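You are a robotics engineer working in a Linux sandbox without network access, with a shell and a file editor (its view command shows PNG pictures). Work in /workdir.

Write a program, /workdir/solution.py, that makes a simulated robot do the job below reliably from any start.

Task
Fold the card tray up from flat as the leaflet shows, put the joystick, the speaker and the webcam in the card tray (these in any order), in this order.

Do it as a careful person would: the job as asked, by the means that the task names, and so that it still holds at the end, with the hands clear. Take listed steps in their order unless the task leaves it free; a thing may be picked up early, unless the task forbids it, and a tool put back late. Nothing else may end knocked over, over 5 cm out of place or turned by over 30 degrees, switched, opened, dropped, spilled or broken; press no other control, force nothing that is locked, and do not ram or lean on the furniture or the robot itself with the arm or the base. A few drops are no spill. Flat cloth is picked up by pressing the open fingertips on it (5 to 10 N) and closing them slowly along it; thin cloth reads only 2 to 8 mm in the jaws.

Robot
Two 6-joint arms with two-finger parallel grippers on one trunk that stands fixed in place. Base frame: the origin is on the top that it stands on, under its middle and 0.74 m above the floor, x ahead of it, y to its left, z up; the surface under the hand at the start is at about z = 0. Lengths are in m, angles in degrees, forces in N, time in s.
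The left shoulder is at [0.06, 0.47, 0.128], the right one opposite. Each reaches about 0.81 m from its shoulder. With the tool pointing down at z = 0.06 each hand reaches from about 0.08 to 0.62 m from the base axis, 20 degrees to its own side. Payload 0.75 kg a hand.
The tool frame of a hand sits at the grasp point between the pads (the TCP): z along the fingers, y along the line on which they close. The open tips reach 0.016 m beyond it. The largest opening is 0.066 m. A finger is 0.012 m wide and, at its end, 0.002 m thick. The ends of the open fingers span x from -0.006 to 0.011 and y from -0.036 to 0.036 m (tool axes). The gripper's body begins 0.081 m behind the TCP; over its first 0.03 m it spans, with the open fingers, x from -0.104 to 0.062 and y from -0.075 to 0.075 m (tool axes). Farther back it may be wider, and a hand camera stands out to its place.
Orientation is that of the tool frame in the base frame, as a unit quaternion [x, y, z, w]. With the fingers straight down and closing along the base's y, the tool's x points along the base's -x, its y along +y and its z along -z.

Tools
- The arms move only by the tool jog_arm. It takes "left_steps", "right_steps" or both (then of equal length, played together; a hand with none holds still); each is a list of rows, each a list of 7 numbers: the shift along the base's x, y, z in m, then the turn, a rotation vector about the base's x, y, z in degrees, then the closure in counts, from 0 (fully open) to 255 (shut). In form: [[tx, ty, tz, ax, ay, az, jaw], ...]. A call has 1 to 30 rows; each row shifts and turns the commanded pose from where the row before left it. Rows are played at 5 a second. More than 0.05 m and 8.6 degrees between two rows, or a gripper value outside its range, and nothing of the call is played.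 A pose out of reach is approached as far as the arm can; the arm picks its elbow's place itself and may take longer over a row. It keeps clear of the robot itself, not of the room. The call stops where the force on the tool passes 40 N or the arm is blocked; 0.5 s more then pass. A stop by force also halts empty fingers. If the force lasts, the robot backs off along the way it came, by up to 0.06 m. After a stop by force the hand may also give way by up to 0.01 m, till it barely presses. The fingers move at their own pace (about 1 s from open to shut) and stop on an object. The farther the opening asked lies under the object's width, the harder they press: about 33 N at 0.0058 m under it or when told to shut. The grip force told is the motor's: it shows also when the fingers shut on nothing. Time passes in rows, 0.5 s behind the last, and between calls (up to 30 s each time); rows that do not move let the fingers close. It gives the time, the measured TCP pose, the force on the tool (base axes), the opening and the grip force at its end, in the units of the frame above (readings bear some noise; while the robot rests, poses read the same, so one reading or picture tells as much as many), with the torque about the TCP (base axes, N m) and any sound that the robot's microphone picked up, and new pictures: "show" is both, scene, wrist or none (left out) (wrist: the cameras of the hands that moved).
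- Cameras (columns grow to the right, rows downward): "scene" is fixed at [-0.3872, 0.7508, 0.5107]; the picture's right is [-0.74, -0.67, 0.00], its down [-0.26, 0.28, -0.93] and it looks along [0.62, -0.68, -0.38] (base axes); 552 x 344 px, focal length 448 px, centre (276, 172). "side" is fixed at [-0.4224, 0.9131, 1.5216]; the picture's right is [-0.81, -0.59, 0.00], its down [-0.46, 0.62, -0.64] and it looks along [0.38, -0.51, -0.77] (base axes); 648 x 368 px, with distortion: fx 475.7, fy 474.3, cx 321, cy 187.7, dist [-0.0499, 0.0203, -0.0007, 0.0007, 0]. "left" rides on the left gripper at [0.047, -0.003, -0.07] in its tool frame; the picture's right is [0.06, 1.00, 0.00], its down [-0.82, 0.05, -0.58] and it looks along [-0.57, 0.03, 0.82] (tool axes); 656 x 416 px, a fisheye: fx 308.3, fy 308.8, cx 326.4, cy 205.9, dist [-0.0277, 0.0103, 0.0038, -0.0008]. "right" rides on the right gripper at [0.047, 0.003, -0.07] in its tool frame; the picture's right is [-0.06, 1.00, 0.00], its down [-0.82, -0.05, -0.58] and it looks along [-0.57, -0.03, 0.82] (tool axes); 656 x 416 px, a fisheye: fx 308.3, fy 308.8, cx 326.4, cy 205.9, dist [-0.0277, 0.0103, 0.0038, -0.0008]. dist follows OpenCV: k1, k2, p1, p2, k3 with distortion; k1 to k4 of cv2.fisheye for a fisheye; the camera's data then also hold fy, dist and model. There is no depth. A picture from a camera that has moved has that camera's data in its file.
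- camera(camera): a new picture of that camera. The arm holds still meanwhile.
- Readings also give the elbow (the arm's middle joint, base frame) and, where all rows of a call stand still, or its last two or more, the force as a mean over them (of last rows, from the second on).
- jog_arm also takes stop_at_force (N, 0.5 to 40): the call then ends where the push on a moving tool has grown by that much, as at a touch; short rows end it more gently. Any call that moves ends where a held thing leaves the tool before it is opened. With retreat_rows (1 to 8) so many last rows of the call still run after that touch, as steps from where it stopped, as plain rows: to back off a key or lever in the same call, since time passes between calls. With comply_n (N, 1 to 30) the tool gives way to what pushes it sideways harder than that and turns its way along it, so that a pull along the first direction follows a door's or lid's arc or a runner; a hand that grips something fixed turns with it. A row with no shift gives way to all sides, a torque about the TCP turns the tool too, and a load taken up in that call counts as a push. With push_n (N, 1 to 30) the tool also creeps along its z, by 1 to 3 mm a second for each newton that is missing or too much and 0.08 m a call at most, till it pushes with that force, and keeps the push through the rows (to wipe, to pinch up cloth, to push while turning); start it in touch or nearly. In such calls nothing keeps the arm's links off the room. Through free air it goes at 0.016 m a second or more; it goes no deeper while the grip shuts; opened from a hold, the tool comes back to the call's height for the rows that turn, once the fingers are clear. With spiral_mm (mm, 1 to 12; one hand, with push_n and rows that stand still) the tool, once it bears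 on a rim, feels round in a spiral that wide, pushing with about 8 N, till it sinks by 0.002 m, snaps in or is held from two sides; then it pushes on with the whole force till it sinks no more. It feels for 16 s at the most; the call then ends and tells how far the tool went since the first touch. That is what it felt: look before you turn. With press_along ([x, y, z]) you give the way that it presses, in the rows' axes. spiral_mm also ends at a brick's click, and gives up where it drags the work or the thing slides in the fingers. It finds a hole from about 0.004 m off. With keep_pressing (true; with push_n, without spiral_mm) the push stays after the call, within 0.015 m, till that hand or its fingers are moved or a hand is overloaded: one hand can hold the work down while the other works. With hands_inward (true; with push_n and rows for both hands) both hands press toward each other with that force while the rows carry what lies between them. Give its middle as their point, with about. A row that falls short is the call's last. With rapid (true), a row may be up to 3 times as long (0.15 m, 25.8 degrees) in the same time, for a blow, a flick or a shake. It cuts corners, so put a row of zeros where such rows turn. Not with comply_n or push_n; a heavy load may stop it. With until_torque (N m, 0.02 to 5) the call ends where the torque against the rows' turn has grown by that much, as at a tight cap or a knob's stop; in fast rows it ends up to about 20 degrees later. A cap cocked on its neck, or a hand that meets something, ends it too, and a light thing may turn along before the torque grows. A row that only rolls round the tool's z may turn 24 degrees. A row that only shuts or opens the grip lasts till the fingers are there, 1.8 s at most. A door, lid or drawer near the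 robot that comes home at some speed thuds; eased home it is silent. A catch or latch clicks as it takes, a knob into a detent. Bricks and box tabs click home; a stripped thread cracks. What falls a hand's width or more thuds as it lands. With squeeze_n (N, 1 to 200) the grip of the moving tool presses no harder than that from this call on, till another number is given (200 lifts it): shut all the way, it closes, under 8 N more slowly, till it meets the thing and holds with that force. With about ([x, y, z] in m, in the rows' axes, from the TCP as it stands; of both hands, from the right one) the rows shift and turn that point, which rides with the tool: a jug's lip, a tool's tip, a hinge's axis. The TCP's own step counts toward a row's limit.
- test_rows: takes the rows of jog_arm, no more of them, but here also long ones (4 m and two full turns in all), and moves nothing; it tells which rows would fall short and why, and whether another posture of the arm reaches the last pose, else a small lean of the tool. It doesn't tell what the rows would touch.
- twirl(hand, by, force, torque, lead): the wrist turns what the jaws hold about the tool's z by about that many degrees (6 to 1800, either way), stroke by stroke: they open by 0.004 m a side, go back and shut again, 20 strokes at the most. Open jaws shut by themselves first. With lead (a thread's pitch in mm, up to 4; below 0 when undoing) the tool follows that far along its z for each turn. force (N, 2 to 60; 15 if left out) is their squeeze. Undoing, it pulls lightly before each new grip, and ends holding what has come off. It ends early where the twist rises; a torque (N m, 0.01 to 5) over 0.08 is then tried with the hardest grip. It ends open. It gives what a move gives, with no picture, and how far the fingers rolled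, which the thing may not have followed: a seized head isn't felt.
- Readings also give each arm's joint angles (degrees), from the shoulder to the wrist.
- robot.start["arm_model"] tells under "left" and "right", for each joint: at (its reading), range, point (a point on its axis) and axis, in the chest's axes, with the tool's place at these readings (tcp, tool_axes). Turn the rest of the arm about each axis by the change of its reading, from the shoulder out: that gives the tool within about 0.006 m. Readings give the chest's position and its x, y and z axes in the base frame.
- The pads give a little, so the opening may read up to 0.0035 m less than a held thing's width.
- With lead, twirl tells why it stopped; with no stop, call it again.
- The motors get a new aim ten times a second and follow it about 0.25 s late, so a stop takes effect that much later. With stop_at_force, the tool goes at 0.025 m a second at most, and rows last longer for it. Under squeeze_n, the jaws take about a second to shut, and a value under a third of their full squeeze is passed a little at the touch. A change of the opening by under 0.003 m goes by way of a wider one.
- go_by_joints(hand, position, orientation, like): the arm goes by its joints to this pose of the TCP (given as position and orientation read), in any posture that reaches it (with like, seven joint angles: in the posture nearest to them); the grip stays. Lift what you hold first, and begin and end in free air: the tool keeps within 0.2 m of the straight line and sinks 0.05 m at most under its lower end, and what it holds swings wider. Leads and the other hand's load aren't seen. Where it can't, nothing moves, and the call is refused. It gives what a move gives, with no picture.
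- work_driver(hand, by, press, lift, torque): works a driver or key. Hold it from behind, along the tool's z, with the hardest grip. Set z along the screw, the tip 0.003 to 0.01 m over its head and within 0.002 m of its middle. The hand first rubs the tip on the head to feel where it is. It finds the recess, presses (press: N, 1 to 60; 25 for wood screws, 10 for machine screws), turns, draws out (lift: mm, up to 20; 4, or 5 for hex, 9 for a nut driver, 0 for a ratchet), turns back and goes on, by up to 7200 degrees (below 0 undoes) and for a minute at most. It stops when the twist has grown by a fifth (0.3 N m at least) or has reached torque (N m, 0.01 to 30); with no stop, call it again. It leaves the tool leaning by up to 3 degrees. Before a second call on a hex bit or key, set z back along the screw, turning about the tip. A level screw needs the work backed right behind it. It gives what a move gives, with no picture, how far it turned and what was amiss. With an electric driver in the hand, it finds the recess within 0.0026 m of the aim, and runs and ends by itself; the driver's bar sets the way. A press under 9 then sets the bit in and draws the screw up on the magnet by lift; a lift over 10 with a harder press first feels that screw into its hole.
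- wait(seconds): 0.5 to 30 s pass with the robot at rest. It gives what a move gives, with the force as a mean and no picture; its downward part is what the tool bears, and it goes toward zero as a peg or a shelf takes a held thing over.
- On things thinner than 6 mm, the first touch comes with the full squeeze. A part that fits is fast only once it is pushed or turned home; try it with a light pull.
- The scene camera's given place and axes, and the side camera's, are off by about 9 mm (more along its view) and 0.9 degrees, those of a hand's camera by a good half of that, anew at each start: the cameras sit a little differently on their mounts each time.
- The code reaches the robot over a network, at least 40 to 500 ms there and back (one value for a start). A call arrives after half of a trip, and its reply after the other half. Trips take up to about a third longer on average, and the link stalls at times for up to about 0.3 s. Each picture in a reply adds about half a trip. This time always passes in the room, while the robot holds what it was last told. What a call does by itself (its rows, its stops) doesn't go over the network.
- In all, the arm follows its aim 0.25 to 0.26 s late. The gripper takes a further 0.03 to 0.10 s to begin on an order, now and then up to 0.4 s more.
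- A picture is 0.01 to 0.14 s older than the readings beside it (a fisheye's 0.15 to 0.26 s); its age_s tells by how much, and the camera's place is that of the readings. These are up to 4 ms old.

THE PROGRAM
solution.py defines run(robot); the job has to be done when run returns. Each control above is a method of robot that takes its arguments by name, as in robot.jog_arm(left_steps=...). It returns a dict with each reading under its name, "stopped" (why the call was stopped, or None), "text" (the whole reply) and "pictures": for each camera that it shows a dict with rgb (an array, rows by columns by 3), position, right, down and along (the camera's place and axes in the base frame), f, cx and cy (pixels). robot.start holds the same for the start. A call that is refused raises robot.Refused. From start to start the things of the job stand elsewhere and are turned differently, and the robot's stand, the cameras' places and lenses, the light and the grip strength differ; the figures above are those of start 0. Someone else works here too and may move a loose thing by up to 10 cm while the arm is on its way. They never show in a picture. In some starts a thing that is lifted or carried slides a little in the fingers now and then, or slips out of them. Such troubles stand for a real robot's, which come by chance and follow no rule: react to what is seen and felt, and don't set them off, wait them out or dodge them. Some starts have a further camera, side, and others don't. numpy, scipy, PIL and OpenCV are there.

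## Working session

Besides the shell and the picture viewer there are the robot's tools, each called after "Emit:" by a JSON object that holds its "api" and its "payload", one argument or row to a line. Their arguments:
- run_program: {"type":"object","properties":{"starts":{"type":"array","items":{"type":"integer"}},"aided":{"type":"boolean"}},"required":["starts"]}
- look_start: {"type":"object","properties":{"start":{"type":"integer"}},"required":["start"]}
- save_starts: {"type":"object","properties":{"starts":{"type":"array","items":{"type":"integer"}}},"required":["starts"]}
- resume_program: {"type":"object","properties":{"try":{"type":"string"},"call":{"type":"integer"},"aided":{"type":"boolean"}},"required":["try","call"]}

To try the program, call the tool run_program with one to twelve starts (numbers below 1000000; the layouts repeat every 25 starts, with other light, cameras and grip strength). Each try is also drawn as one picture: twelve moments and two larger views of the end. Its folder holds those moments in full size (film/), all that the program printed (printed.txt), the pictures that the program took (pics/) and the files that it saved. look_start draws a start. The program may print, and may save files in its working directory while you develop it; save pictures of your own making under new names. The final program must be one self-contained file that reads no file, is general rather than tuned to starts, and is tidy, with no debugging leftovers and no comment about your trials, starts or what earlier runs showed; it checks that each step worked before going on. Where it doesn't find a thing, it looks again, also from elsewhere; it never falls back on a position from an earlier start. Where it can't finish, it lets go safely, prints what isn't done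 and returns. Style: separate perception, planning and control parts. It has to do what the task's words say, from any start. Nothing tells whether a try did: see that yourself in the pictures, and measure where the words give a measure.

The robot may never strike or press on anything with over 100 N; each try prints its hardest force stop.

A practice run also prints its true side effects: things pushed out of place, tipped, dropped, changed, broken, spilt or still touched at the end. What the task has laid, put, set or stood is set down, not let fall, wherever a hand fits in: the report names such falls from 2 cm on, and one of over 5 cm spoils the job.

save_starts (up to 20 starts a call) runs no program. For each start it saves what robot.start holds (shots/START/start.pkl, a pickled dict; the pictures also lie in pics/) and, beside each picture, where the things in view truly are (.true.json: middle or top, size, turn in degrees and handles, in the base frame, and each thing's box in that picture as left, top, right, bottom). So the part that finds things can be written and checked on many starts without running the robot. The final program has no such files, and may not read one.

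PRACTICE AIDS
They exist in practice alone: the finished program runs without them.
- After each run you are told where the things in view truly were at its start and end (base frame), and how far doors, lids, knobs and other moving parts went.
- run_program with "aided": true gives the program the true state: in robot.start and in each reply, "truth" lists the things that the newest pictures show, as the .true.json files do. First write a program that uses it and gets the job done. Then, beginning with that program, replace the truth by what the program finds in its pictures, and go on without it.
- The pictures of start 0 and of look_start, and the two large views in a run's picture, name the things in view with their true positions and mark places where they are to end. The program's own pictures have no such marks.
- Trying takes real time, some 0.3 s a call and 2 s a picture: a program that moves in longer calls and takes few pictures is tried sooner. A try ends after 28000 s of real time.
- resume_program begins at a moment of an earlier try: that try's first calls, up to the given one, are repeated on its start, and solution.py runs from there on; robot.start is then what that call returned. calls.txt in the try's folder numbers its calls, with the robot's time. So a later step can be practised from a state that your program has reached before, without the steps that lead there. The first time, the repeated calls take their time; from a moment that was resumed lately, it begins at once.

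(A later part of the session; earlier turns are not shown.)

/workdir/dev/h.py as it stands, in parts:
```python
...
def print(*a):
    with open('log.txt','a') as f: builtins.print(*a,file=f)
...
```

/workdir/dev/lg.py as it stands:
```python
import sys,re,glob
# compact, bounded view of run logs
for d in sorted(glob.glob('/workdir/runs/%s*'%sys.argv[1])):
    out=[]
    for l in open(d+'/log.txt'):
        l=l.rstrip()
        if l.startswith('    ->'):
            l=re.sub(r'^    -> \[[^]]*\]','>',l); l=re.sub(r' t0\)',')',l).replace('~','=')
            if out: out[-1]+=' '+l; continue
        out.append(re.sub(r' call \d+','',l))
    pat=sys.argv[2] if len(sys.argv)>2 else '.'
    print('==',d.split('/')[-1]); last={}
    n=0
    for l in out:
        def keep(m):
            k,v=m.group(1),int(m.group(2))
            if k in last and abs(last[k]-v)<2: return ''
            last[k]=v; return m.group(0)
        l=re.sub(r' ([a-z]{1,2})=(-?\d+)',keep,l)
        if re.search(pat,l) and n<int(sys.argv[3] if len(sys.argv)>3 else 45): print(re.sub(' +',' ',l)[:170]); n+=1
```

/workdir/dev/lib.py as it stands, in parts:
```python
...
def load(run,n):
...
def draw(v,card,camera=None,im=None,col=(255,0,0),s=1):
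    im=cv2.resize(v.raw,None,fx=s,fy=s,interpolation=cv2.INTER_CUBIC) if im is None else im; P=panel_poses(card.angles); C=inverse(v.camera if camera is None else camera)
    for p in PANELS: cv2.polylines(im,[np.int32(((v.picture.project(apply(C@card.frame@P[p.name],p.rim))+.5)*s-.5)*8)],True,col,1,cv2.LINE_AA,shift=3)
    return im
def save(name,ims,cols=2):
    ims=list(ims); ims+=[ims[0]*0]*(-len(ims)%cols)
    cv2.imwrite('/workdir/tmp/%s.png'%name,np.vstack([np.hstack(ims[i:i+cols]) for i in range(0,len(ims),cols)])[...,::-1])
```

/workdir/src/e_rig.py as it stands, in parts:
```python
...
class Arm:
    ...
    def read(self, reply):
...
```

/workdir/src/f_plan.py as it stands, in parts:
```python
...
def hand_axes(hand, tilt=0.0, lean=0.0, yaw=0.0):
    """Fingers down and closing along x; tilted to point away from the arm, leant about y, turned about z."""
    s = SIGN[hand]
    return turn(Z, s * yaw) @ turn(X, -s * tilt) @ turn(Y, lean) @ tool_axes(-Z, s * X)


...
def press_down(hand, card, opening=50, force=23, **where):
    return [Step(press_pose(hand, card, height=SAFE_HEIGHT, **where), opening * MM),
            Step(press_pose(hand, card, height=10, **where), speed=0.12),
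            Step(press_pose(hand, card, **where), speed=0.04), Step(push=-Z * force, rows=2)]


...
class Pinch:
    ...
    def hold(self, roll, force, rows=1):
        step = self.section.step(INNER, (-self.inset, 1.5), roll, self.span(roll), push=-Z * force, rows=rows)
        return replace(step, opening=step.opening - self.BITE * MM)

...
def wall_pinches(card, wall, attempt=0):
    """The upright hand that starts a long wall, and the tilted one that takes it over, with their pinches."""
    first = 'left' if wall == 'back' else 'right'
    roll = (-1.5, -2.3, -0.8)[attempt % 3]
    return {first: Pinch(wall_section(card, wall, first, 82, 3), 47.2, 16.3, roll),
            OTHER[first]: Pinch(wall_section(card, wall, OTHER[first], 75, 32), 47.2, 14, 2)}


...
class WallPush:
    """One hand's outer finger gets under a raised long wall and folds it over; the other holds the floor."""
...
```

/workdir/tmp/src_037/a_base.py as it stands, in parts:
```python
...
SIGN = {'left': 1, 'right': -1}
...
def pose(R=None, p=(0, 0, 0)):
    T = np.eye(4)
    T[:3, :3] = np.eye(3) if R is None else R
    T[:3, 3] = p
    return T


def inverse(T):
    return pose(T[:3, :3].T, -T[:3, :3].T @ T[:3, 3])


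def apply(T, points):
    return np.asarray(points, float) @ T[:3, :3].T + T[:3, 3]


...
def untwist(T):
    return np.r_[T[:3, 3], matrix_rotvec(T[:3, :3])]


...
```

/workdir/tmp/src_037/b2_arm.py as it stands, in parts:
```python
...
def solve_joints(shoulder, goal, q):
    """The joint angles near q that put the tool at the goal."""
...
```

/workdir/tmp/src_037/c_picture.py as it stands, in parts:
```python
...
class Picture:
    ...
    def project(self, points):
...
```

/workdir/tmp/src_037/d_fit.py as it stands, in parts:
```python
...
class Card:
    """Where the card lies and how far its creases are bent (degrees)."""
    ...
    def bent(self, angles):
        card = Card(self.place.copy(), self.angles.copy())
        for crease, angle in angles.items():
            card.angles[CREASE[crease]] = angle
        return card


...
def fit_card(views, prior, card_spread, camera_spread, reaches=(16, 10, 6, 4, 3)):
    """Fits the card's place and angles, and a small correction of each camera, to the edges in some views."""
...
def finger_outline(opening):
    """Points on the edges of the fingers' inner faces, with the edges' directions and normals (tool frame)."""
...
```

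```bash
cd /workdir && python3 dev/lg.py 038 '^(?!\s+\d+ \d+\.\d)(?!\d+ move_part)(?!packing)(?! >> stopped)' 45 | cut -c1-140; grep -h packing runs/038*/log.txt | sort | uniq -c | cut -c1-200; grep " P " runs/038_start0/moves.txt | sed -n 5,12p | cut -c1-200
```

```text
== 038_start0
> (133 41 1 y-4)
36 raise_wall back 0 v17 > (135 44 1 y-7) b=2
64 raise_wall back 1 v21 > (135 47 1 y-7) b=14
94 fold_wall back 0 v25 > (135 48 1 y-7) b=86 lb=-8 rb=-8
121 slide [210. 140. 0.] v28 > (220 144 1 y1)
135 raise_wall front 0 v30 > (226 143 1 y1) f=16
165 fold_wall front 0 v34 > (226 142 1 y1) f=88 lf=-13 rf=-13
192 slide [215. 110. 0.] v37 > (225 115 1 y0)
205 raise_flap right 0 v39 > (225 114 1 y0) ri=18
230 raise_flap left 0 v42 > (226 115 1 y0) li=18
253 fold_ears left 0 v45 > (226 114 1 y0) f=79 b=72 lf=84 lb=82
291 slide [190. 100. 0.] v48 > (201 103 1 y1) b=87
304 fold_ears right 0 v50 > (201 104 1 y1) f=74 b=76 rf=83 rb=83
341 stand_flap right 0 v53 > (201 105 1 y1) ro=43 ri=20
367 crease_flap right 0 v56 > (202 107 1 y0) ro=33 rt=48 ri=10
396 tuck_flap right 0 v59
 >> heard: click, click
435 stand_flap left 0 v63
461 crease_flap left 0 v66 > (200 101 1 y-1) lo=37 lt=45 li=11
489 tuck_flap left 0 v69
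 >> heard: click, click
folded 527.4 {'left', 'right'}
527 slide [170. 20. 0.] v73
line 1620, in run line 1693, in run line 1529, in pack <run_path>.Failure: not all of the parts are in the tray [] (183 20 1 y1 t0) f~86 b~8
== 038_start1
> (155 28 1 y14)
43 raise_wall back 0 v17
raise_wall back: right hand out of reach, approached as far as the arm can: row 11 (row 11: the arm can't take that pose from this posture; 
83 raise_wall back 1 v21
raise_wall back: right hand out of reach, approached as far as the arm can: row 11 (row 11: the arm can't take that pose from this posture; 
123 fold_wall back 0 v25
fold_wall back: left hand out of reach, approached as far as the arm can: row 11 (row 11: the arm can't take that pose from this posture; sh
143 fold_wall back 1 v28
fold_wall back: left hand out of reach, approached as far as the arm can: row 11 (row 11: the arm can't take that pose from this posture; sh
164 slide [145. 30. 7.1] v31 > (140 35 1 y8)
173 fold_wall back 2 v33
fold_wall back: left hand out of reach, approached as far as the arm can: row 11 (row 11: the arm can't take that pose from this posture; sh
193 fold_wall back 3 v36
fold_wall back: left hand out of reach, approached as far as the arm can: row 11 (row 11: the arm can't take that pose from this posture; sh
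FAILED could not fold the wall (back)
line 1620, in run line 1693, in run line 1529, in pack <run_path>.Failure: not all of the parts are in the tray [] (140 35 1 y8 t0) b~11
== 038_start11
> (161 107 1 y-3)
36 slide [140. 110. -3.5] v17 > (137 112 1 y-3)
44 raise_wall back 0 v19 > (135 113 1 y-6) b=2
73 raise_wall back 1 v23 > (133 112 1 y-7) b=14
101 fold_wall back 0 v27 > (132 113 1 y-7) b=86 lb=-4 rb=-4
128 slide [190. 150. -4.] v30 > (186 150 1 y-4)
141 raise_wall front 0 v32 > (186 150 1 y-4) f=18
170 fold_wall front 0 v36 > (186 149 1 y-4) f=89 lf=-13 rf=-13
197 slide [120. 130. 0.] v39 > (117 133 1 y1) rf=-3
211 raise_flap right 0 v41 > (117 134 1 y1) ri=19
235 raise_flap left 0 v44 > (118 135 1 y1) li=19
259 slide [160. 100. 0.] v47 > (156 103 1 y0)
272 fold_ears left 0 v49 > (157 102 1 y-1) f=77 b=72 lf=84 lb=82
309 fold_ears right 0 v52
 >> stopped in row 20 (left hand): the force on the tool passed its limit at 40 N (the reading
fold_ears right: stopped in row 20 (left hand): the force on the tool passed its limit at 40 N (the readings are from after the stop); the c
345 slide [170. 110. 0.] v55 > (164 107 1 y0) b=86
359 fold_ears right 1 v57 > (164 108 1 y0) b=74 lb=79 rb=84
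382 slide [170. 130. 0.] v60 > (165 130 1 y0) b=86
396 stand_flap right 0 v62 > (164 131 1 y0) b=84 ro=43
421 crease_flap right 0 v65 > (166 135 1 y0) ro=36 rt=45 ri=14
448 tuck_flap right 0 v68
 >> heard: click, click
487 slide [185. 120. -2.] v72 > (180 116 1 y-2) b=88
500 stand_flap left 0 v74
526 crease_flap left 0 v77 > (181 111 1 y-2) lo=38 lt=43 li=14
553 tuck_flap left 0 v80
 >> heard: click, click
folded 590.5 {'left', 'right'}
590 slide [170. 20. 0.] v84
line 1620, in run line 1693, in run line 1529, in pack <run_path>.Failure: not all of the parts are in the tray [] (164 19 1 y0 t0) f~87 b~8
== 038_start12
> (182 60 1 y3)
39 raise_wall back 0 v17 > (179 59 1 y2)
70 raise_wall back 1 v21 > (176 60 1 y1) b=3
101 raise_wall back 2 v25 > (173 61 1 y-2) b=11
132 fold_wall back 0 v29 > (172 62 1 y-2) b=84
161 slide [220. 80. 0.] v32 > (217 81 1 y0)
177 raise_wall front 0 v34 > (220 77 1 y1) f=17
209 fold_wall front 0 v38 > (220 75 1 y1) f=88 lf=-11 rf=-11
238 raise_flap right 0 v41 > (222 78 1 y1) ri=18
264 raise_flap left 0 v44 > (222 79 1 y1) li=20
290 fold_ears left 0 v47 > (224 77 1 y0) f=81 b=72 lf=82 lb=82
330 slide [210. 80. 0.] v50 > (206 80 1 y0) b=84
346 fold_ears right 0 v52
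 >> stopped in row 21 (right hand): the force on the tool passed its limit at 40 N (the readin
fold_ears right: stopped in row 21 (right hand): the force on the tool passed its limit at 40 N (the readings are from after the stop); the 
384 fold_ears right 1 v55 > (195 113 1 y-3) b=72 lb=80 rb=82
409 stand_flap right 0 v58 > (195 114 1 y-3) ro=43
436 crease_flap right 0 v61 > (193 121 1 y-3) ro=34 rt=46 ri=13
462 tuck_flap right 0 v64
tuck_flap right: the inner wall did not go down > (196 158 1 y-3) f=83 b=83 ro=53 ri=32
494 tuck_flap right 1 v67
 >> stopped in row 4 (right hand): the held thing left the tool; the commanded pose is now the > (200 161 1 y-1) b=92 ro=48 rt=19 ri=22
535 tuck_flap right 2 v71
 >> heard: click, click
576 stand_flap left 0 v75
stand_flap left: left hand out of reach, approached as far as the arm can: row 5 (row 5: the arm would meet the robot's body; short by 0.006
601 stand_flap left 1 v78
stand_flap left: left hand out of reach, approached as far as the arm can: row 5 (row 5: the arm would meet the robot's body; short by 0.004
626 stand_flap left 2 v81
stand_flap left: left hand out of reach, approached as far as the arm can: row 5 (row 5: the arm would meet the robot's body; short by 0.005
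650 stand_flap left 3 v84
stand_flap left: left hand out of reach, approached as far as the arm can: row 5 (row 5: the arm would meet the robot's body; short by 0.003
FAILED could not stand the flap (left)
675 slide [170. 20. 0.] v87 > (164 19 1 y1) b=88
line 1620, in run line 1693, in run line 1529, in pack <run_path>.Failure: not all of the parts are in the tray [] (164 19 1 y1 t0) f~85 b~8
== 038_start17
> (129 107 1 y2)
38 raise_wall back 0 v17 > (125 109 1 y3)
55 raise_wall back 1 v21 > (121 110 1 y4)
74 raise_wall back 2 v25 > (120 111 1 y4)
92 raise_wall back 3 v29 > (119 112 1 y4)
FAILED could not raise the wall (back)
110 slide [110. 100. 3.8] v33 > (116 97 1 y4)
line 1620, in run line 1693, in run line 1529, in pack <run_path>.Failure: not all of the parts are in the tray [] (116 97 1 y4 t0)
== 038_start7
> (152 112 1 y-9)
36 slide [130. 130. -8.7] v17 > (127 131 1 y-8)
44 raise_wall back 0 v19 > (128 132 1 y-9) b=15
72 fold_wall back 0 v23 > (128 133 1 y-9) b=84
98 slide [205. 140. 8.] v26 > (200 139 1 y8)
113 raise_wall front 0 v28 > (200 139 1 y7) f=14
142 fold_wall front 0 v32 > (200 138 1 y7) f=88 lf=-12 rf=-12
169 slide [120. 130. 0.] v35 > (120 128 1 y1) rf=-7
184 raise_flap right 0 v37 > (121 130 1 y1) ri=21
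207 raise_flap left 0 v40 > (121 130 1 y1) li=19
232 slide [160. 100. 0.] v43 > (157 96 1 y1)
246 slide [160. 100. 0.] v45 > (158 101 1 y0) rf=-9
260 fold_ears left 0 v47 > (157 99 1 y1) f=74 b=71 lf=82 lb=80
298 slide [185. 100. 0.] v50 > (184 99 1 y0) b=84
312 fold_ears right 0 v52
 >> stopped in row 20 (right hand): the held thing left the tool; the commanded pose is now th > (165 188 1 y-7) f=80 lf=78 rf=79 rb=-2
350 slide [180. 150. 0.] v55 > (179 164 1 y1)
364 fold_ears right 1 v57 > (179 165 1 y1) lf=65 lb=76 rb=88
387 slide [185. 110. 0.] v60 > (186 107 1 y0)
402 fold_ears left 1 v62 > (185 107 1 y0) lf=86 rf=68 rb=84
425 slide [185. 130. 0.] v65 > (182 128 1 y0)
437 stand_flap right 0 v67 > (182 129 1 y0)
462 stand_flap right 1 v70 > (181 131 1 y0)
488 stand_flap right 2 v73 > (181 132 1 y0)
513 stand_flap right 3 v76 > (180 134 1 y0)
FAILED could not stand the flap (right)
538 slide [110. 90. 0.] v79 > (113 88 1 y2) f=91 rf=70
line 1620, in run line 1693, in run line 1529, in pack <run_path>.Failure: not all of the parts are in the tray [] (114 88 1 y2 t0) b~84
     60 packing: a pose is out of reach
```

```bash
cd /workdir && f(){ awk -v a=$2 -v b=$3 '$2>=a && $2<=b' runs/038_start$1/moves.txt | sed 's/  */ /g; s/ t0)/)/' | cut -c1-165; }; echo 7; f 7 312 350; f 7 437 462; echo 12; f 12 346 384; f 12 462 576; echo 17; f 17 38 74; grep -h "out of reach" runs/038_start1/log.txt | cut -c1-420 | sed -n '1p;3p'; grep -h "out of reach" runs/038_start12/log.txt | cut -c60-420 | head -1
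```

```text
7
118 315 r 1 e [-2. 0. 1.] F [3. 7. 0.] w29.9 g0 (184 99 1 y0) f=74 b~84 lf=81 lb=80 rf=-9 li=19 ri=21
119 318 l 4 e [-1. -0. -1.] F [ 0. -4. 16.] w49.6 g0 (184 99 1 y0) f=74 b=84 lf=78 lb=80 rf=-9 li=19 ri=21
121 324 r 20 e [ 3. 4. 16.] F [-0. -8. 1.] w4.8 g0 (182 100 1 y-1) f=78 b=84 lf=78 lb=80 rf=137 li=19 ri=21
123 333 r 9 e [ 2. 3. 16.] F [-0. 0. -6.] w14.8 g0 (182 100 1 y-1) f=80 b=84 lf=78 lb=80 rf=80 li~19 ri=21
124 338 r 20 e [ 1. 3. 16.] F [-4. -7. 1.] w3.2 g1 (165 188 1 y-7) f=80 b=88 lf=78 lb=80 rf=79 rb=-11 li~19 ri=21
126 347 r 9 e [ 3. 4. 15.] F [-1. -0. -5.] w14.8 g0 (165 188 1 y-7) f=80 b=84 lf=78 lb=80 rf=79 rb=-2 li~19 ri=21
157 442 r 1 e [ 3. 2. 16.] F [4. 9. 0.] w0.0 g26 (182 128 1 y0) f~81 b=85 lf=86 lb=76 rf=68 rb=84 li=18 ri=20
158 446 l 4 e [-2. 5. -1.] F [ 5. -9. 14.] w49.4 g0 (182 128 1 y0) f=81 b=84 lf=86 lb=76 rf=68 rb=84 li~18 ri=20
160 453 r 19 e [ 2. 2. 16.] F [-2. -9. -2.] w0.0 g26 (182 129 1 y0) f=81 b=84 lf=86 lb=76 rf=68 rb=84 li~18 ri=20
162 458 r 2 e [ 2. 4. 17.] F [2. 8. 1.] w0.0 g26 (182 129 1 y0) f=81 b=84 lf=86 lb=76 rf=68 rb=84 li=18 ri=20
12
125 349 r 1 e [-1. 4. 4.] F [ 3. 8. -1.] w29.3 g0 (206 80 1 y0) f=81 b~84 lf=82 lb=82 rf=-11 li=19 ri=18
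126 353 l 4 e [-3. -2. 1.] F [-1. -1. 20.] w49.9 g0 (206 79 1 y0) f=81 b=84 lf=82 lb=82 rf=-11 li=19 ri=18
127 358 r 20 e [0. 2. 2.] F [-3. -7. 1.] w4.2 g0 (205 80 1 y-1) f=78 b=84 lf=82 lb=82 rf=144 li~19 ri=18
129 367 r 9 e [-2. 4. 2.] F [-1. -0. -6.] w14.9 g0 (205 80 1 y-1) f=78 b=84 lf=82 lb=82 rf=84 li~19 ri=18
158 467 r 1 e [-0. 0. 0.] F [ 4. 6. -2.] w60.5 g0 (193 121 1 y-3) f~78 b~72 lf=80 lb=80 rf=84 rb=82 li=19 ro=34 rt=46 ri=13
159 471 l 4 e [-3. 0. 0.] F [ 2. 0. 27.] w50.0 g0 (193 121 1 y-3) f=78 b=72 lf=80 lb=80 rf=84 rb=82 li~19 ro=34 rt=46 ri=13
160 476 r 8 e [1. 1. 2.] F [-1. -8. 4.] w49.5 g1 (193 121 1 y-3) f=79 b=79 lf=80 lb=80 rf=112 rb=113 li~19 ro=94 rt=54 ri=31
162 481 r 2 e [ 1. 5. 12.] F [-2. -9. 15.] w42.4 g1 (193 124 1 y-3) f=81 b=81 lf=80 lb=80 rf=108 rb=109 li=19 ro=93 rt=38 ri=61
170 499 r 1 e [ 1. 2. -0.] F [1. 2. 4.] w59.9 g0 (196 158 1 y-3) f~83 b=83 lf=80 lb=80 rf=84 rb=82 li=19 ro=53 rt=46 ri=32
171 502 l 4 e [-1. 1. 1.] F [-0. 1. 21.] w49.9 g0 (196 158 1 y-3) f=83 b=83 lf=80 lb=80 rf=84 rb=82 li~19 ro=52 rt=46 ri=32
172 507 r 8 e [ 1. -3. 0.] F [ -3. -17. 5.] w50.9 g10 (196 158 1 y-3) f=83 b=81 lf=80 lb=80 rf=88 rb=88 li~19 ro=79 rt=31 ri=60
175 513 r 2 e [ 4. -5. -5.] F [ -3. -11. -0.] w41.2 g0 (197 178 1 y-3) f=83 b=81 lf=80 lb=80 rf=84 rb=82 li=19 ro=53 rt=46 ri=33
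176 515 r 2 e [ 4. -3. -0.] F [-1. -8. 2.] w21.2 g0 (198 182 1 y-4) f=83 b=80 lf=80 lb=80 rf=84 rb=81 li=19 ro=52 rt=40 ri=29
177 517 r 1 e [ 4. -1. 6.] F [ 3. 15. 0.] w2.7 g27 (197 161 3 y-5 t1) f=82 b=75 lf=80 lb=79 rf=90 rb=90 li=19 ro=90 rt=3 ri=9
178 520 r 1 e [ 3. -2. 2.] F [ 0. 5. 21.] w3.3 g15 (198 161 6 y-5 t3) f=82 b=79 lf=80 lb=79 rf=89 rb=89 li=19 ro=88 rt=5 ri=14
179 522 r 2 e [ 3. -4. 2.] F [ -3. -15. 1.] w39.8 g0 (197 169 1 y-4) f=82 b=79 lf=80 lb=79 rf=84 rb=82 li=19 ro=52 rt=18 ri=21
180 524 r 1 e [ 4. -4. 0.] F [ -4. -17. -4.] w39.8 g0 (197 170 1 y-4) f=82 b=79 lf=80 lb=79 rf=84 rb=82 li=19 ro=52 rt=19 ri=22
181 529 r 1 e [ 5. -3. -2.] F [ 1. -2. 0.] w50.0 g0 (197 170 1 y-4) f=82 b=79 lf=80 lb=79 rf=84 rb=82 li=19 ro=52 rt=19 ri=22
182 532 r 3 e [ 4. -5. -10.] F [ 3. 11. 20.] w50.3 g0 (200 162 1 y-1) f=82 b=92 lf=80 lb=79 rf=84 rb=89 li=19 ro=48 rt=19 ri=22
184 540 r 1 e [ 6. -2. 2.] F [ 4. 8. -1.] w59.8 g0 (200 161 1 y-1) f~82 b=84 lf=80 lb=79 rf=84 rb=83 li=19 ro=48 rt=19 ri=22
185 544 l 4 e [-0. -0. 1.] F [ 1. 3. 26.] w49.8 g0 (200 161 1 y-1) f=82 b=84 lf=80 lb=79 rf=84 rb=83 li~19 ro=48 rt=19 ri=22
186 549 r 8 e [ 5. -5. -1.] F [ -2. -11. 0.] w48.5 g0 (200 161 1 y-1) f=82 b=82 lf=80 lb=79 rf=89 rb=89 li~19 ro=85 rt=54 ri=45
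188 554 r 2 e [ 5. -4. -2.] F [ -3. -13. 1.] w41.5 g1 (200 161 1 y-1) f=83 b=83 lf=80 lb=79 rf=89 rb=89 li=19 ro=88 rt=68 ri=58
189 556 r 2 e [ 4. -2. 0.] F [ -3. -15. 1.] w20.9 g0 (201 161 1 y-1) f=84 b=84 lf=80 lb=79 rf=89 rb=89 li=19 ro=88 rt=75 ri=83
190 558 r 1 e [ 4. -2. 2.] F [ 5. 18. -2.] w5.4 g18 (200 162 1 y-1) f=84 b=84 lf=80 lb=79 rf=90 rb=90 li=19 ro=90 rt=72 ri=108
191 561 r 1 e [ 3. -3. 0.] F [-1. 0. 20.] w6.0 g14 (201 161 2 y-1 t1) f=84 b=84 lf=80 lb=79 rf=90 rb=90 li=19 ro=90 rt=82 ri=99
192 564 r 2 e [ 4. -2. 1.] F [-2. -8. 1.] w40.4 g0 (200 160 1 y-1) f=84 b=84 lf=80 lb=79 rf=90 rb=90 li=19 ro=89 rt=82 ri=98
193 566 r 1 e [ 5. -3. 2.] F [ -4. -19. -5.] w40.4 g0 (200 160 1 y-1) f=84 b=84 lf=80 lb=79 rf=90 rb=90 li=19 ro=89 rt=82 ri=98
194 570 r 1 e [ 5. -3. -4.] F [2. 8. 2.] w50.1 g0 (200 160 1 y-1) f=84 b=84 lf=80 lb=79 rf=90 rb=90 li=19 ro=89 rt=82 ri=98
195 574 r 3 e [ 4. -3. -0.] F [ 1. 4. 27.] w50.4 g0 (200 160 1 y-1) f=85 b=85 lf=80 lb=79 rf=91 rb=91 li=19 ro=90 rt=89 ri=90
17
16 45 l 2 e [-0. 1. -2.] F [ 3. -3. 20.] w66.0 g0 (129 107 1 y2) 
17 47 l 1 e [-1. 2. -1.] F [ 5. -5. 8.] w62.7 g9 (129 107 1 y2) 
18 49 l 2 e [-2. 3. -1.] F [ 4. -6. 9.] w55.8 g0 (128 108 1 y2) 
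19 51 l 3 e [-0. 1. 1.] F [-0. -1. -4.] w63.7 g0 (125 109 1 y3) 
25 64 l 2 e [-1. 2. -1.] F [-0. -2. 16.] w63.4 g0 (125 109 1 y3) 
26 66 l 1 e [ 1. 3. -1.] F [ 6. -6. 6.] w60.2 g6 (126 109 1 y3) 
27 68 l 2 e [-2. 5. -2.] F [ 3. -4. 7.] w54.1 g0 (124 110 1 y4) 
28 70 l 3 e [-1. -2. 0.] F [-1. -1. -5.] w61.5 g0 (121 110 1 y4) 
raise_wall back: right hand out of reach, approached as far as the arm can: row 11 (row 11: the arm can't take that pose from this posture; short by 0.003 m and 2.0 degrees)
fold_wall back: left hand out of reach, approached as far as the arm can: row 11 (row 11: the arm can't take that pose from this posture; short by 0.006 m and 0.0 degrees)
as the arm can: row 5 (row 5: the arm would meet the robot's body; short by 0.006 m and 0.0 degrees)
```

```bash
cd /workdir; sed -n '19,24p;44,48p' runs/038_start1/calls.txt | cut -c1-150; awk '$2>=43 && $2<=143' runs/038_start1/moves.txt | sed 's/  */ /g' | cut -c1-110 | tail -n 13; python3 - <<'EOF'
import pickle,numpy as np
for s in (0,1,7,12,17,22):
    st=pickle.load(open('/workdir/shots/%d/start.pkl'%s,'rb')); print(s,[np.round(np.array(st['arm_model'][h]['point'][1])+st['chest position'],3) for h in('left','right')])
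print(st['arm_model']['left']['range'])
EOF
for r in 036 037 038; do for d in runs/${r}*; do grep -B2 -h " [lr] 2 e.* w5[0-9.]* g\| [lr] 2 e.* w6[0-5][0-9.]* g[1-9]" $d/moves.txt 2>/dev/null | sed 's/  */ /g' | awk -v d=${d#runs/} '{a[NR%3]=$0} / [lr] 2 e/ && a[(NR-1)%3] ~ / [lr] 1 e/ && a[(NR-2)%3] ~ / [lr] 2 e/ {print d, a[(NR-2)%3] "|" a[(NR-1)%3] "|" $0}' ; done; done | sed -E 's/\([^)]*\)//g; s/ (lf|lb|rf|rb|li|ri)[=~]-?[0-9]+//g; s/\|[0-9]+ [0-9]+ [lr] [12]/ |/g; s/\.//g; s/start//' | cut -c1-170 | head -50
```

```text
19 56.0 s jog_arm
20 57.7 s jog_arm
21 59.6 s jog_arm
22 61.8 s jog_arm
23 63.4 s jog_arm
24 66.1 s jog_arm
44 110.0 s jog_arm
45 112.3 s jog_arm
46 113.5 s jog_arm
47 116.2 s jog_arm
48 117.4 s jog_arm
20 58 l 2 e [ 1. 0. -0.] F [ 5. -8. 8.] w61.4 g4 (155 29 1 y14 t0) b=5
21 60 r 2 e [ 1. -1. 1.] F [ 2. 5. 18.] w65.7 g0 (155 29 1 y14 t0) b=5
22 62 r 1 e [ 0. -1. 2.] F [5. 8. 9.] w59.6 g10 (155 28 1 y14 t0) b=6
23 63 r 1 e [-0. -1. 2.] F [ 4. 4. 10.] w59.6 g10 (154 28 1 y14 t0) b=6
24 66 l 3 e [ 1. -2. 1.] F [-1. 0. -5.] w64.3 g0 (154 28 1 y14 t0) b=6
37 94 l 2 e [-1. 0. 0.] F [ 2. -1. 19.] w63.8 g0 (147 24 1 y11 t0) b=4
38 96 l 1 e [1. 1. 0.] F [ 6. -6. 9.] w60.8 g5 (148 24 1 y11 t0) b=4
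39 98 l 2 e [ 1. 1. -0.] F [ 5. -6. 10.] w60.4 g7 (149 24 1 y12 t0) b=10
40 100 r 2 e [ 1. -2. 1.] F [ 3. 6. 18.] w63.6 g0 (149 24 1 y12 t0) b=10
41 102 r 1 e [ 0. -3. 2.] F [ 5. 7. 10.] w58.3 g9 (146 23 1 y12 t0) b=10
42 104 r 1 e [ 0. -3. 1.] F [-2. -5. 18.] w55.2 g9 (145 23 1 y11 t0) b=10
43 107 l 3 e [-0. -0. 1.] F [-1. 0. -5.] w63.4 g0 (145 23 1 y12 t0) b=10
52 126 r 1 e [4. 1. 1.] F [-3. -4. 1.] w44.9 g0 (142 22 1 y7 t0) b=11
0 [array([0.06 , 0.47 , 0.128]), array([ 0.06 , -0.47 ,  0.128])]
1 [array([0.06 , 0.47 , 0.128]), array([ 0.06 , -0.47 ,  0.128])]
7 [array([0.06 , 0.47 , 0.128]), array([ 0.06 , -0.47 ,  0.128])]
12 [array([0.06 , 0.47 , 0.128]), array([ 0.06 , -0.47 ,  0.128])]
17 [array([0.06 , 0.47 , 0.128]), array([ 0.06 , -0.47 ,  0.128])]
22 [array([0.06 , 0.47 , 0.128]), array([ 0.06 , -0.47 ,  0.128])]
[[-175.0, 175.0], [-104.0, 70.0], [0.0, 0.0], [2.0, 178.0], [-175.0, 175.0], [-105.0, 126.0], [-175.0, 175.0]]
036_0 14 34 l 2 e [-1 -1 1] F [ 0 -3 25] w658 g0   | e [ 1 -1 2] F [ 4 -6 13] w641 g6   | e [ 0 -1 1] F [ 4 -5 15] w640 g6  b=5
036_0 41 113 r 2 e [-0 -0 2] F [ 2 8 23] w660 g0  b~85 | e [-2 0 2] F [-1 0 18] w644 g5  b~85 | e [ 2 -1 2] F [ 0 6 13] w540 g0  b~85
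036_0 50 131 r 2 e [-1 -0 3] F [ 2 3 26] w654 g0  b~85 | e [-6 0 2] F [-2 6 19] w575 g5  b~85 | e [-5 -1 2] F [-1 9 13] w554 g0  b~85
036_0 59 150 r 2 e [-2 0 2] F [-3 -8 21] w659 g0  b~85 | e [-1 0 2] F [-2 -5 15] w622 g8  b~85 | e [-1 -0 2] F [-1 8 12] w618 g8  f=5 b~85
036_12 13 36 l 2 e [-1 -0 0] F [ 3 -4 22] w655 g0   | e [-1 0 0] F [ 6 -7 11] w633 g8   | e [-5 -0 0] F [ 1 -4 11] w542 g0  
036_12 22 56 l 2 e [1 0 0] F [ 1 -2 21] w652 g0   | e [3 1 0] F [ 7 -7 12] w629 g6   | e [3 1 0] F [ 8 -7 11] w628 g5  b=7
036_12 49 137 r 2 e [-0 0 1] F [ 0 1 20] w655 g0  b~83 | e [-3 1 1] F [-3 -6 19] w626 g4  b~83 | e [-3 0 1] F [-3 -6 16] w621 g8  f=5 b~83
036_22 17 50 l 2 e [-1 -0 -0] F [ 1 -2 20] w657 g0   | e [-0 -0 -0] F [ 4 -3 9] w639 g7   | e [-0 0 -0] F [ 4 -6 10] w637 g6  b=5
036_22 30 82 l 2 e [-1 2 0] F [-1 4 25] w653 g0   | e [2 2 0] F [ 3 -1 10] w605 g5   | e [ 3 3 -0] F [ 5 -2 12] w601 g8  b=5
036_22 44 116 l 2 e [-1 1 -0] F [ 0 -2 18] w661 g0  b=9 | e [-1 2 -0] F [ 4 -6 10] w631 g4  b=9 | e [-1 2 -0] F [ 5 -6 9] w624 g7  b=14
036_22 72 204 r 2 e [-0 -1 1] F [ 1 -2 20] w653 g0  b~84 | e [-2 -1 1] F [-2 5 20] w633 g7  b~84 | e [-3 -1 0] F [-1 2 8] w628 g7  f=5 b~84
036_7 17 43 l 2 e [ 1 3 -2] F [ 1 -2 15] w659 g0   | e [ 0 3 -1] F [ 6 -6 10] w625 g8   | e [ 0 4 -1] F [ 5 -4 11] w623 g8  b=6
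036_7 48 130 r 2 e [-1 1 1] F [ 1 -1 20] w657 g0  b~84 | e [-3 1 1] F [-2 7 14] w622 g6  b~84 | e [-3 1 0] F [-3 8 10] w620 g7  f=5 b~84
037_0 14 35 l 2 e [ 0 -0 1] F [-1 -3 24] w655 g0   | e [ 2 -0 1] F [ 5 -4 15] w626 g6   | e [2 0 1] F [ 4 -5 15] w625 g6  b=5
037_0 42 107 r 2 e [-1 -0 2] F [ 0 -4 22] w657 g0  b~87 | e [-2 -0 2] F [ -2 -10 20] w638 g4  b~87 | e [2 0 2] F [-1 -6 20] w549 g0  b=87
037_0 51 125 r 2 e [ 0 -0 3] F [ 1 -1 22] w654 g0  b~87 | e [-4 0 3] F [-2 -2 23] w586 g5  b~87 | e [-4 -0 2] F [-4 -9 21] w585 g4  f=5 b~87
037_12 12 36 l 2 e [ 1 0 -0] F [ 1 -1 24] w658 g0   | e [-0 1 -0] F [ 5 -5 13] w618 g8   | e [0 1 0] F [ 6 -6 11] w615 g7  b=6
037_12 26 68 l 2 e [1 1 0] F [-2 -1 20] w657 g0   | e [3 1 0] F [ 6 -5 11] w598 g7   | e [ 3 2 -0] F [ 7 -5 10] w596 g6  b=6
037_12 53 142 r 2 e [ 1 -1 0] F [ 1 4 21] w654 g0  b~85 | e [ 0 -1 0] F [-3 -4 22] w639 g7  b~85 | e [-0 -1 0] F [-3 -8 17] w639 g7  f=5 b~85
037_22 15 48 l 2 e [-0 0 -0] F [ 2 -1 22] w659 g0   | e [ 0 0 -0] F [ 4 -7 13] w635 g4   | e [ 1 0 -0] F [ 4 -5 14] w632 g5  b=5
037_22 28 80 l 2 e [-1 1 1] F [-0 -1 24] w656 g0   | e [2 1 0] F [ 6 -6 11] w605 g6   | e [ 2 1 -0] F [ 5 -6 12] w606 g5  b=6
037_22 56 160 r 2 e [-1 -1 1] F [ 1 0 18] w654 g0  b~85 | e [-3 -0 1] F [-1 -4 19] w625 g5  b~85 | e [-3 -0 0] F [-1 2 19] w623 g7  f=5 b~85
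037_7 17 43 l 2 e [ 0 1 -1] F [ 0 0 18] w657 g0   | e [ 0 0 -1] F [ 3 -3 11] w626 g8   | e [-0 1 -1] F [ 4 -5 10] w627 g8  b=6
037_7 45 113 r 2 e [0 2 0] F [ 1 5 19] w654 g0  b~84 | e [-2 2 0] F [-2 -8 17] w625 g8  b~84 | e [-3 2 -0] F [-4 -8 16] w623 g7  f=5 b~84
038_0 17 44 l 2 e [-1 -1 1] F [ 1 -3 19] w658 g0   | e [ 0 -0 1] F [ 2 -4 11] w642 g6   | e [ 0 -0 1] F [ 4 -7 12] w638 g6  b=6
038_0 31 72 l 2 e [-0 -0 1] F [-1 1 22] w658 g0  b=2 | e [ 3 -0 2] F [ 4 -5 9] w591 g5  b=2 | e [3 2 1] F [ 6 -4 10] w572 g0  b=7
038_0 58 144 r 2 e [-0 -2 3] F [ 2 0 24] w652 g0  b~87 | e [-2 -2 2] F [ -4 -14 22] w636 g4  b~87 | e [-2 -2 2] F [ -4 -13 21] w632 g6  f=5 b~87
038_1 18 54 l 2 e [ 2 -0 -0] F [ 1 -5 18] w659 g0   | e [ 2 0 -0] F [ 5 -6 10] w613 g5   | e [ 1 0 -0] F [ 5 -8 8] w614 g4  b=5
038_1 37 94 l 2 e [-1 0 0] F [ 2 -1 19] w638 g0  b=4 | e [1 1 0] F [ 6 -6 9] w608 g5  b=4 | e [ 1 1 -0] F [ 5 -6 10] w604 g7  b=10
038_11 21 53 l 2 e [-2 0 -0] F [ 1 -1 19] w658 g0   | e [-1 0 -0] F [ 3 -6 12] w649 g5   | e [-1 1 -0] F [ 4 -6 10] w648 g5  b=5
038_11 35 81 l 2 e [0 0 0] F [-1 -3 19] w654 g0  b=2 | e [ 2 -0 -0] F [ 7 -4 9] w619 g7  b=3 | e [ 1 1 -0] F [ 7 -7 8] w614 g7  b=8
038_11 62 150 r 2 e [ 3 -1 1] F [ 0 8 21] w657 g0  b~86 | e [ 1 -1 1] F [-1 -7 20] w650 g8  b~86 | e [ 1 -1 1] F [-1 6 10] w649 g7  f=5 b~86
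038_12 18 49 l 2 e [-1 1 -0] F [-1 0 18] w658 g0   | e [-0 1 0] F [ 5 -6 12] w628 g6   | e [-0 1 -0] F [ 5 -6 11] w627 g6  b=5
038_12 32 79 l 2 e [ 1 -1 1] F [ 0 -4 19] w646 g0   | e [ 3 -0 0] F [ 6 -6 8] w603 g5   | e [3 1 0] F [ 6 -6 9] w598 g4  b=6
038_12 46 111 l 2 e [-2 2 -0] F [ 0 2 20] w657 g0  b=3 | e [-1 2 -0] F [ 4 -3 12] w640 g7  b=3 | e [-1 2 -0] F [ 4 -4 12] w635 g7  b=7
038_12 74 187 r 2 e [-0 2 1] F [-1 -1 19] w659 g0  b~84 | e [-1 2 1] F [-2 0 19] w627 g8  b~84 | e [-1 1 0] F [-3 -6 16] w626 g7  f=4 b~84
038_17 16 45 l 2 e [-0 1 -2] F [ 3 -3 20] w660 g0   | e [-1 2 -1] F [ 5 -5 8] w627 g9   | e [-2 3 -1] F [ 4 -6 9] w558 g0  
038_17 25 64 l 2 e [-1 2 -1] F [-0 -2 16] w634 g0   | e [ 1 3 -1] F [ 6 -6 6] w602 g6   | e [-2 5 -2] F [ 3 -4 7] w541 g0  
038_17 34 83 l 2 e [-2 0 -1] F [ 1 -1 16] w652 g0   | e [-1 1 -1] F [ 4 -4 9] w640 g5   | e [-5 1 -1] F [-1 -1 12] w564 g0  
038_17 42 100 l 2 e [-2 0 -1] F [ 1 0 17] w637 g0   | e [-1 0 -1] F [ 6 -5 9] w637 g9   | e [-5 0 -1] F [ 1 -3 9] w544 g0  
038_7 21 52 l 2 e [-1 0 -1] F [ 2 -1 17] w658 g0   | e [-1 1 -1] F [ 5 -7 8] w640 g5   | e [-0 1 -1] F [ 4 -7 7] w640 g4  b=6
038_7 49 122 r 2 e [-1 -0 1] F [ 2 7 22] w660 g0  b~84 | e [-2 -1 1] F [-2 -4 18] w635 g4  b~84 | e [-1 -1 0] F [-2 -8 18] w621 g5  f=4 b~84
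```

```bash
cd /workdir && for r in 037 038; do for d in runs/${r}*; do sed 's/  */ /g' $d/moves.txt | awk -v d=${d#runs/} '{a[NR%8]=$0; k[NR%8]=$3$4} ($4==12||$4==13) && k[(NR-1)%8] ~ /3$/ {print d, $3, a[(NR-4)%8] "|" a[(NR-3)%8] "|" a[(NR-2)%8] "|" $0}' ; done; done | sed -E 's/\([^)]*\)//g; s/ (lf|lb|rf|rb|li|ri)[=~]-?[0-9]+//g; s/ b[~=]8[0-9]//g; s/[0-9]+ [0-9]+ [lr] [0-9]+ e/e/g; s/\.//g; s/start//; s/ \[ ?/[/g; s/ +/ /g' | cut -c1-190 | head -30; cat > tmp/c.py <<'EOF'
exec(open('/workdir/dev/lib.py').read())
def q(h,T):
    sh=np.array([.06,SIGN[h]*.47,.128]); q=np.radians([-SIGN[h]*70,10,80,0,80,0]); q=solve_joints(sh,pose(hand_axes(h),(.16,SIGN[h]*.2,.15)),q); q=solve_joints(sh,T,q)
    return np.degrees(q).round(),round(np.linalg.norm(apply(T,-Z*.2)-sh),3)
c=Card(np.array([.159,.029,np.radians(14)])); p=wall_pinches(c,'back')['right']
for r in (2,15,25,30): print(r,q('right',p.hold(r,0).pose))
c=Card(np.array([.146,.022,np.radians(7)])).bent({'back':11}); w=WallPush(c,'back')
for s in press_down('left',c,**w.holder)[:3]: print(q('left',s.pose))
EOF
python3 tmp/c.py
```

```text
037_0 r e[1 -1 1] F[2 4 14] w658 g0 b=5|e[2 -3 1] F[6 7 10] w589 g9 b=5|e[3 -3 1] F[6 2 11] w543 g10 b=5|e[1 -4 -1] F[1 -3 16] w479 g0 b=11
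037_0 l e[-2 2 -0] F[2 4 14] w660 g0 f=5|e[-1 2 0] F[-6 22 23] w606 g10 f=6|e[-1 1 0] F[-6 22 22] w606 g11 f=6|e[-1 -0 1] F[-10 1 23] w538 g9 f=41
037_12 r e[-0 -1 0] F[2 4 18] w653 g0 b=6|e[-0 -1 0] F[7 10 9] w608 g10 b=6|e[-0 -1 0] F[7 10 9] w599 g10 b=6|e[1 -3 -1] F[4 4 6] w492 g0 
037_12 r e[-3 -1 -0] F[1 -0 17] w656 g0 b=6|e[-1 -1 -0] F[8 10 9] w651 g10 b=7|e[-1 -1 -0] F[8 9 7] w645 g10 b=7|e[4 -5 -1] F[3 2 7] w514 g2 b=36
037_12 l e[1 2 0] F[-2 -2 14] w655 g0 f=5|e[-0 2 0] F[-3 12 22] w623 g10 f=5|e[-0 2 0] F[-4 10 20] w623 g10 f=5|e[-3 1 -0] F[-7 5 20] w525 g9 f=39
037_22 r e[-1 -1 -0] F[1 3 15] w655 g0 b=5|e[2 -3 -0] F[6 10 9] w549 g6 b=6|e[1 -3 -1] F[-1 -5 16] w520 g9 b=5|e[1 -4 -1] F[1 -4 17] w452 g0 
037_22 r e[1 -1 -1] F[-0 5 17] w659 g0 b=6|e[3 -3 -0] F[6 10 9] w557 g7 b=6|e[3 -3 -1] F[1 -2 17] w521 g8 b=5|e[5 -4 -1] F[3 -2 18] w484 g4 b=33
037_22 l e[-1 1 -0] F[2 6 18] w653 g0 f=5|e[-1 1 0] F[-3 10 16] w616 g13 f=5|e[-1 1 0] F[-3 10 15] w616 g13 f=5|e[-3 0 -0] F[-11 4 24] w532 g9 f=39
037_7 r e[1 -1 -0] F[1 4 16] w660 g0 b=6|e[1 -2 0] F[5 14 12] w584 g9 b=6|e[0 -2 0] F[2 6 14] w576 g10 b=6|e[4 -3 -1] F[1 -8 18] w498 g5 b=36
037_7 l e[-2 1 -1] F[2 -5 6] w658 g0 f=5|e[-2 1 -0] F[-0 6 14] w608 g10 f=5|e[-2 1 0] F[0 5 14] w608 g10 f=5|e[-3 2 -1] F[-8 -0 17] w517 g8 f=37
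038_0 r e[-5 -0 1] F[4 4 10] w659 g0 b=5|e[-0 -2 1] F[9 10 8] w606 g8 b=5|e[0 -3 1] F[7 8 9] w577 g9 b=5|e[-2 -3 -1] F[0 -3 16] w488 g0 b=2
038_0 r e[-2 -1 1] F[3 1 14] w660 g0 b=5|e[1 -4 1] F[6 8 10] w583 g8 b=5|e[2 -4 1] F[3 -2 16] w561 g10 b=5|e[2 -4 -1] F[3 -3 14] w490 g4 b=36
038_0 l e[-0 2 0] F[-2 5 18] w652 g0 f=5|e[-1 2 1] F[-7 17 21] w615 g10 f=5|e[-0 2 1] F[-6 15 20] w615 g10 f=5|e[-2 1 0] F[-6 3 13] w506 g2 f=37
038_11 r e[-3 -0 0] F[2 1 18] w655 g0 b=5|e[-2 -0 0] F[5 9 10] w637 g10 b=6|e[-2 -0 0] F[5 8 10] w631 g10 b=6|e[2 -3 -1] F[2 -3 15] w483 g0 b=2
038_11 r e[0 0 -0] F[5 11 14] w655 g0 b=8|e[-0 -4 0] F[2 8 9] w549 g4 b=9|e[-1 -3 0] F[-2 -5 18] w519 g8 b=8|e[2 -4 -1] F[1 -1 17] w478 g2 b=37
038_11 l e[1 2 0] F[-2 -2 14] w655 g0 f=5|e[-0 2 0] F[-5 10 18] w619 g11 f=5|e[-0 2 0] F[-4 8 17] w619 g10 f=5|e[2 2 1] F[-6 8 27] w580 g10 f=42
038_12 r e[0 -1 1] F[-0 1 17] w654 g0 b=6|e[0 -1 1] F[6 7 12] w606 g10 b=6|e[0 -1 1] F[4 6 12] w607 g10 b=6|e[1 -3 -1] F[5 5 6] w484 g0 
038_12 r e[-0 -0 0] F[4 6 14] w654 g0 b=6|e[1 -1 1] F[6 10 10] w609 g9 b=6|e[1 -2 1] F[8 11 8] w569 g8 b=6|e[2 -5 -1] F[1 0 7] w483 g0 b=3
038_12 r e[-0 0 0] F[0 4 13] w655 g0 b=7|e[-0 -1 1] F[8 11 8] w579 g10 b=8|e[-0 -2 0] F[-2 -2 17] w545 g8 b=8|e[3 -4 -1] F[2 -2 13] w470 g0 b=11
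038_12 l e[-2 1 0] F[0 0 16] w655 g0 f=4|e[-1 1 0] F[-5 16 24] w606 g10 f=5|e[-1 1 0] F[-5 15 23] w606 g10 f=5|e[-3 -2 -0] F[-6 7 21] w527 g9 f=39
038_7 r e[2 -2 -0] F[-1 3 18] w657 g0 b=6|e[1 -2 -0] F[2 4 12] w592 g9 b=6|e[1 -2 -0] F[3 8 14] w587 g10 b=6|e[5 -4 -0] F[0 -11 18] w509 g2 b=38
038_7 l e[-3 1 0] F[5 -3 10] w662 g0 f=4|e[-2 1 -0] F[2 2 9] w583 g10 f=5|e[-2 1 -0] F[2 1 10] w580 g10 f=5|e[-3 2 -1] F[-7 0 16] w504 g4 f=35
2 (array([ 58.,  23., 107.,  42.,  33., -79.]), np.float64(0.409))
15 (array([ 62.,  19., 114.,  39.,  18., -80.]), np.float64(0.379))
25 (array([ 66.,  17., 119.,  28.,   5., -72.]), np.float64(0.357))
30 (array([ 68.,  16., 122., -97.,   2.,  52.]), np.float64(0.347))
(array([-80.,  -8., 128.,  -8.,  18.,  10.]), np.float64(0.318))
(array([-80.,   7., 136.,  24.,  -6., -21.]), np.float64(0.282))
(array([-80.,   9., 136.,  17.,  -8., -15.]), np.float64(0.28))
```

```bash
cd /workdir && cat > tmp/p.py <<'EOF'
exec(open('/workdir/dev/lib.py').read())
ims=[]
for run,n in (('038_start17',17),('038_start17',21),('038_start7',19),('038_start12',17)):
    v=load(run,n); f=fit_card([v],v.card,np.r_[0.02,0.02,0.1,np.full(12,1e-3)],np.r_[[.001]*3,[.005]*3],(25,16,8,4,3))
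    print(run,v.hand,(f.card.place-v.card.place)*[1e3,1e3,57.3],untwist(inverse(v.camera)@f.cameras[0])*([1e3]*3+[57.3]*3),f.matched,f.expected,np.degrees(v.d['offsets']))
    im=draw(v,f.card,s=2); P,_,_=finger_outline(v.opening)
    for p in v.picture.project(apply(inverse(v.d['mount']),P)): cv2.circle(im,tuple(np.int32((p+.5)*2)),1,(0,255,0),-1)
    ims.append(im[:600,256:1056])
save('a',ims,2)
EOF
python3 tmp/p.py
```

```text
038_start17 left [-7.6  4.8 -0.3] [ 0.   0.2 -0.2 -0.   0.1  0.1] 117 158 [-1.1  1.1 -0.2  4.   0.7 -0.6]
038_start17 left [-6.9  4.2 -0.7] [ 0.   0.2 -0.2  0.   0.1  0.1] 113 159 [-1.1  1.1 -0.2  4.   0.7 -0.6]
038_start7 left [-1.4  0.1 -0.5] [-0.   0.1 -0.2  0.1  0.   0. ] 119 161 [-0.5  0.8 -0.3  1.4 -0.9  0.7]
038_start12 left [ 1. -2.  0.] [-0.  -0.  -0.  -0.1  0.2  0.2] 120 163 [ 1.   0.3 -0.1 -2.2 -1.   1.4]
```

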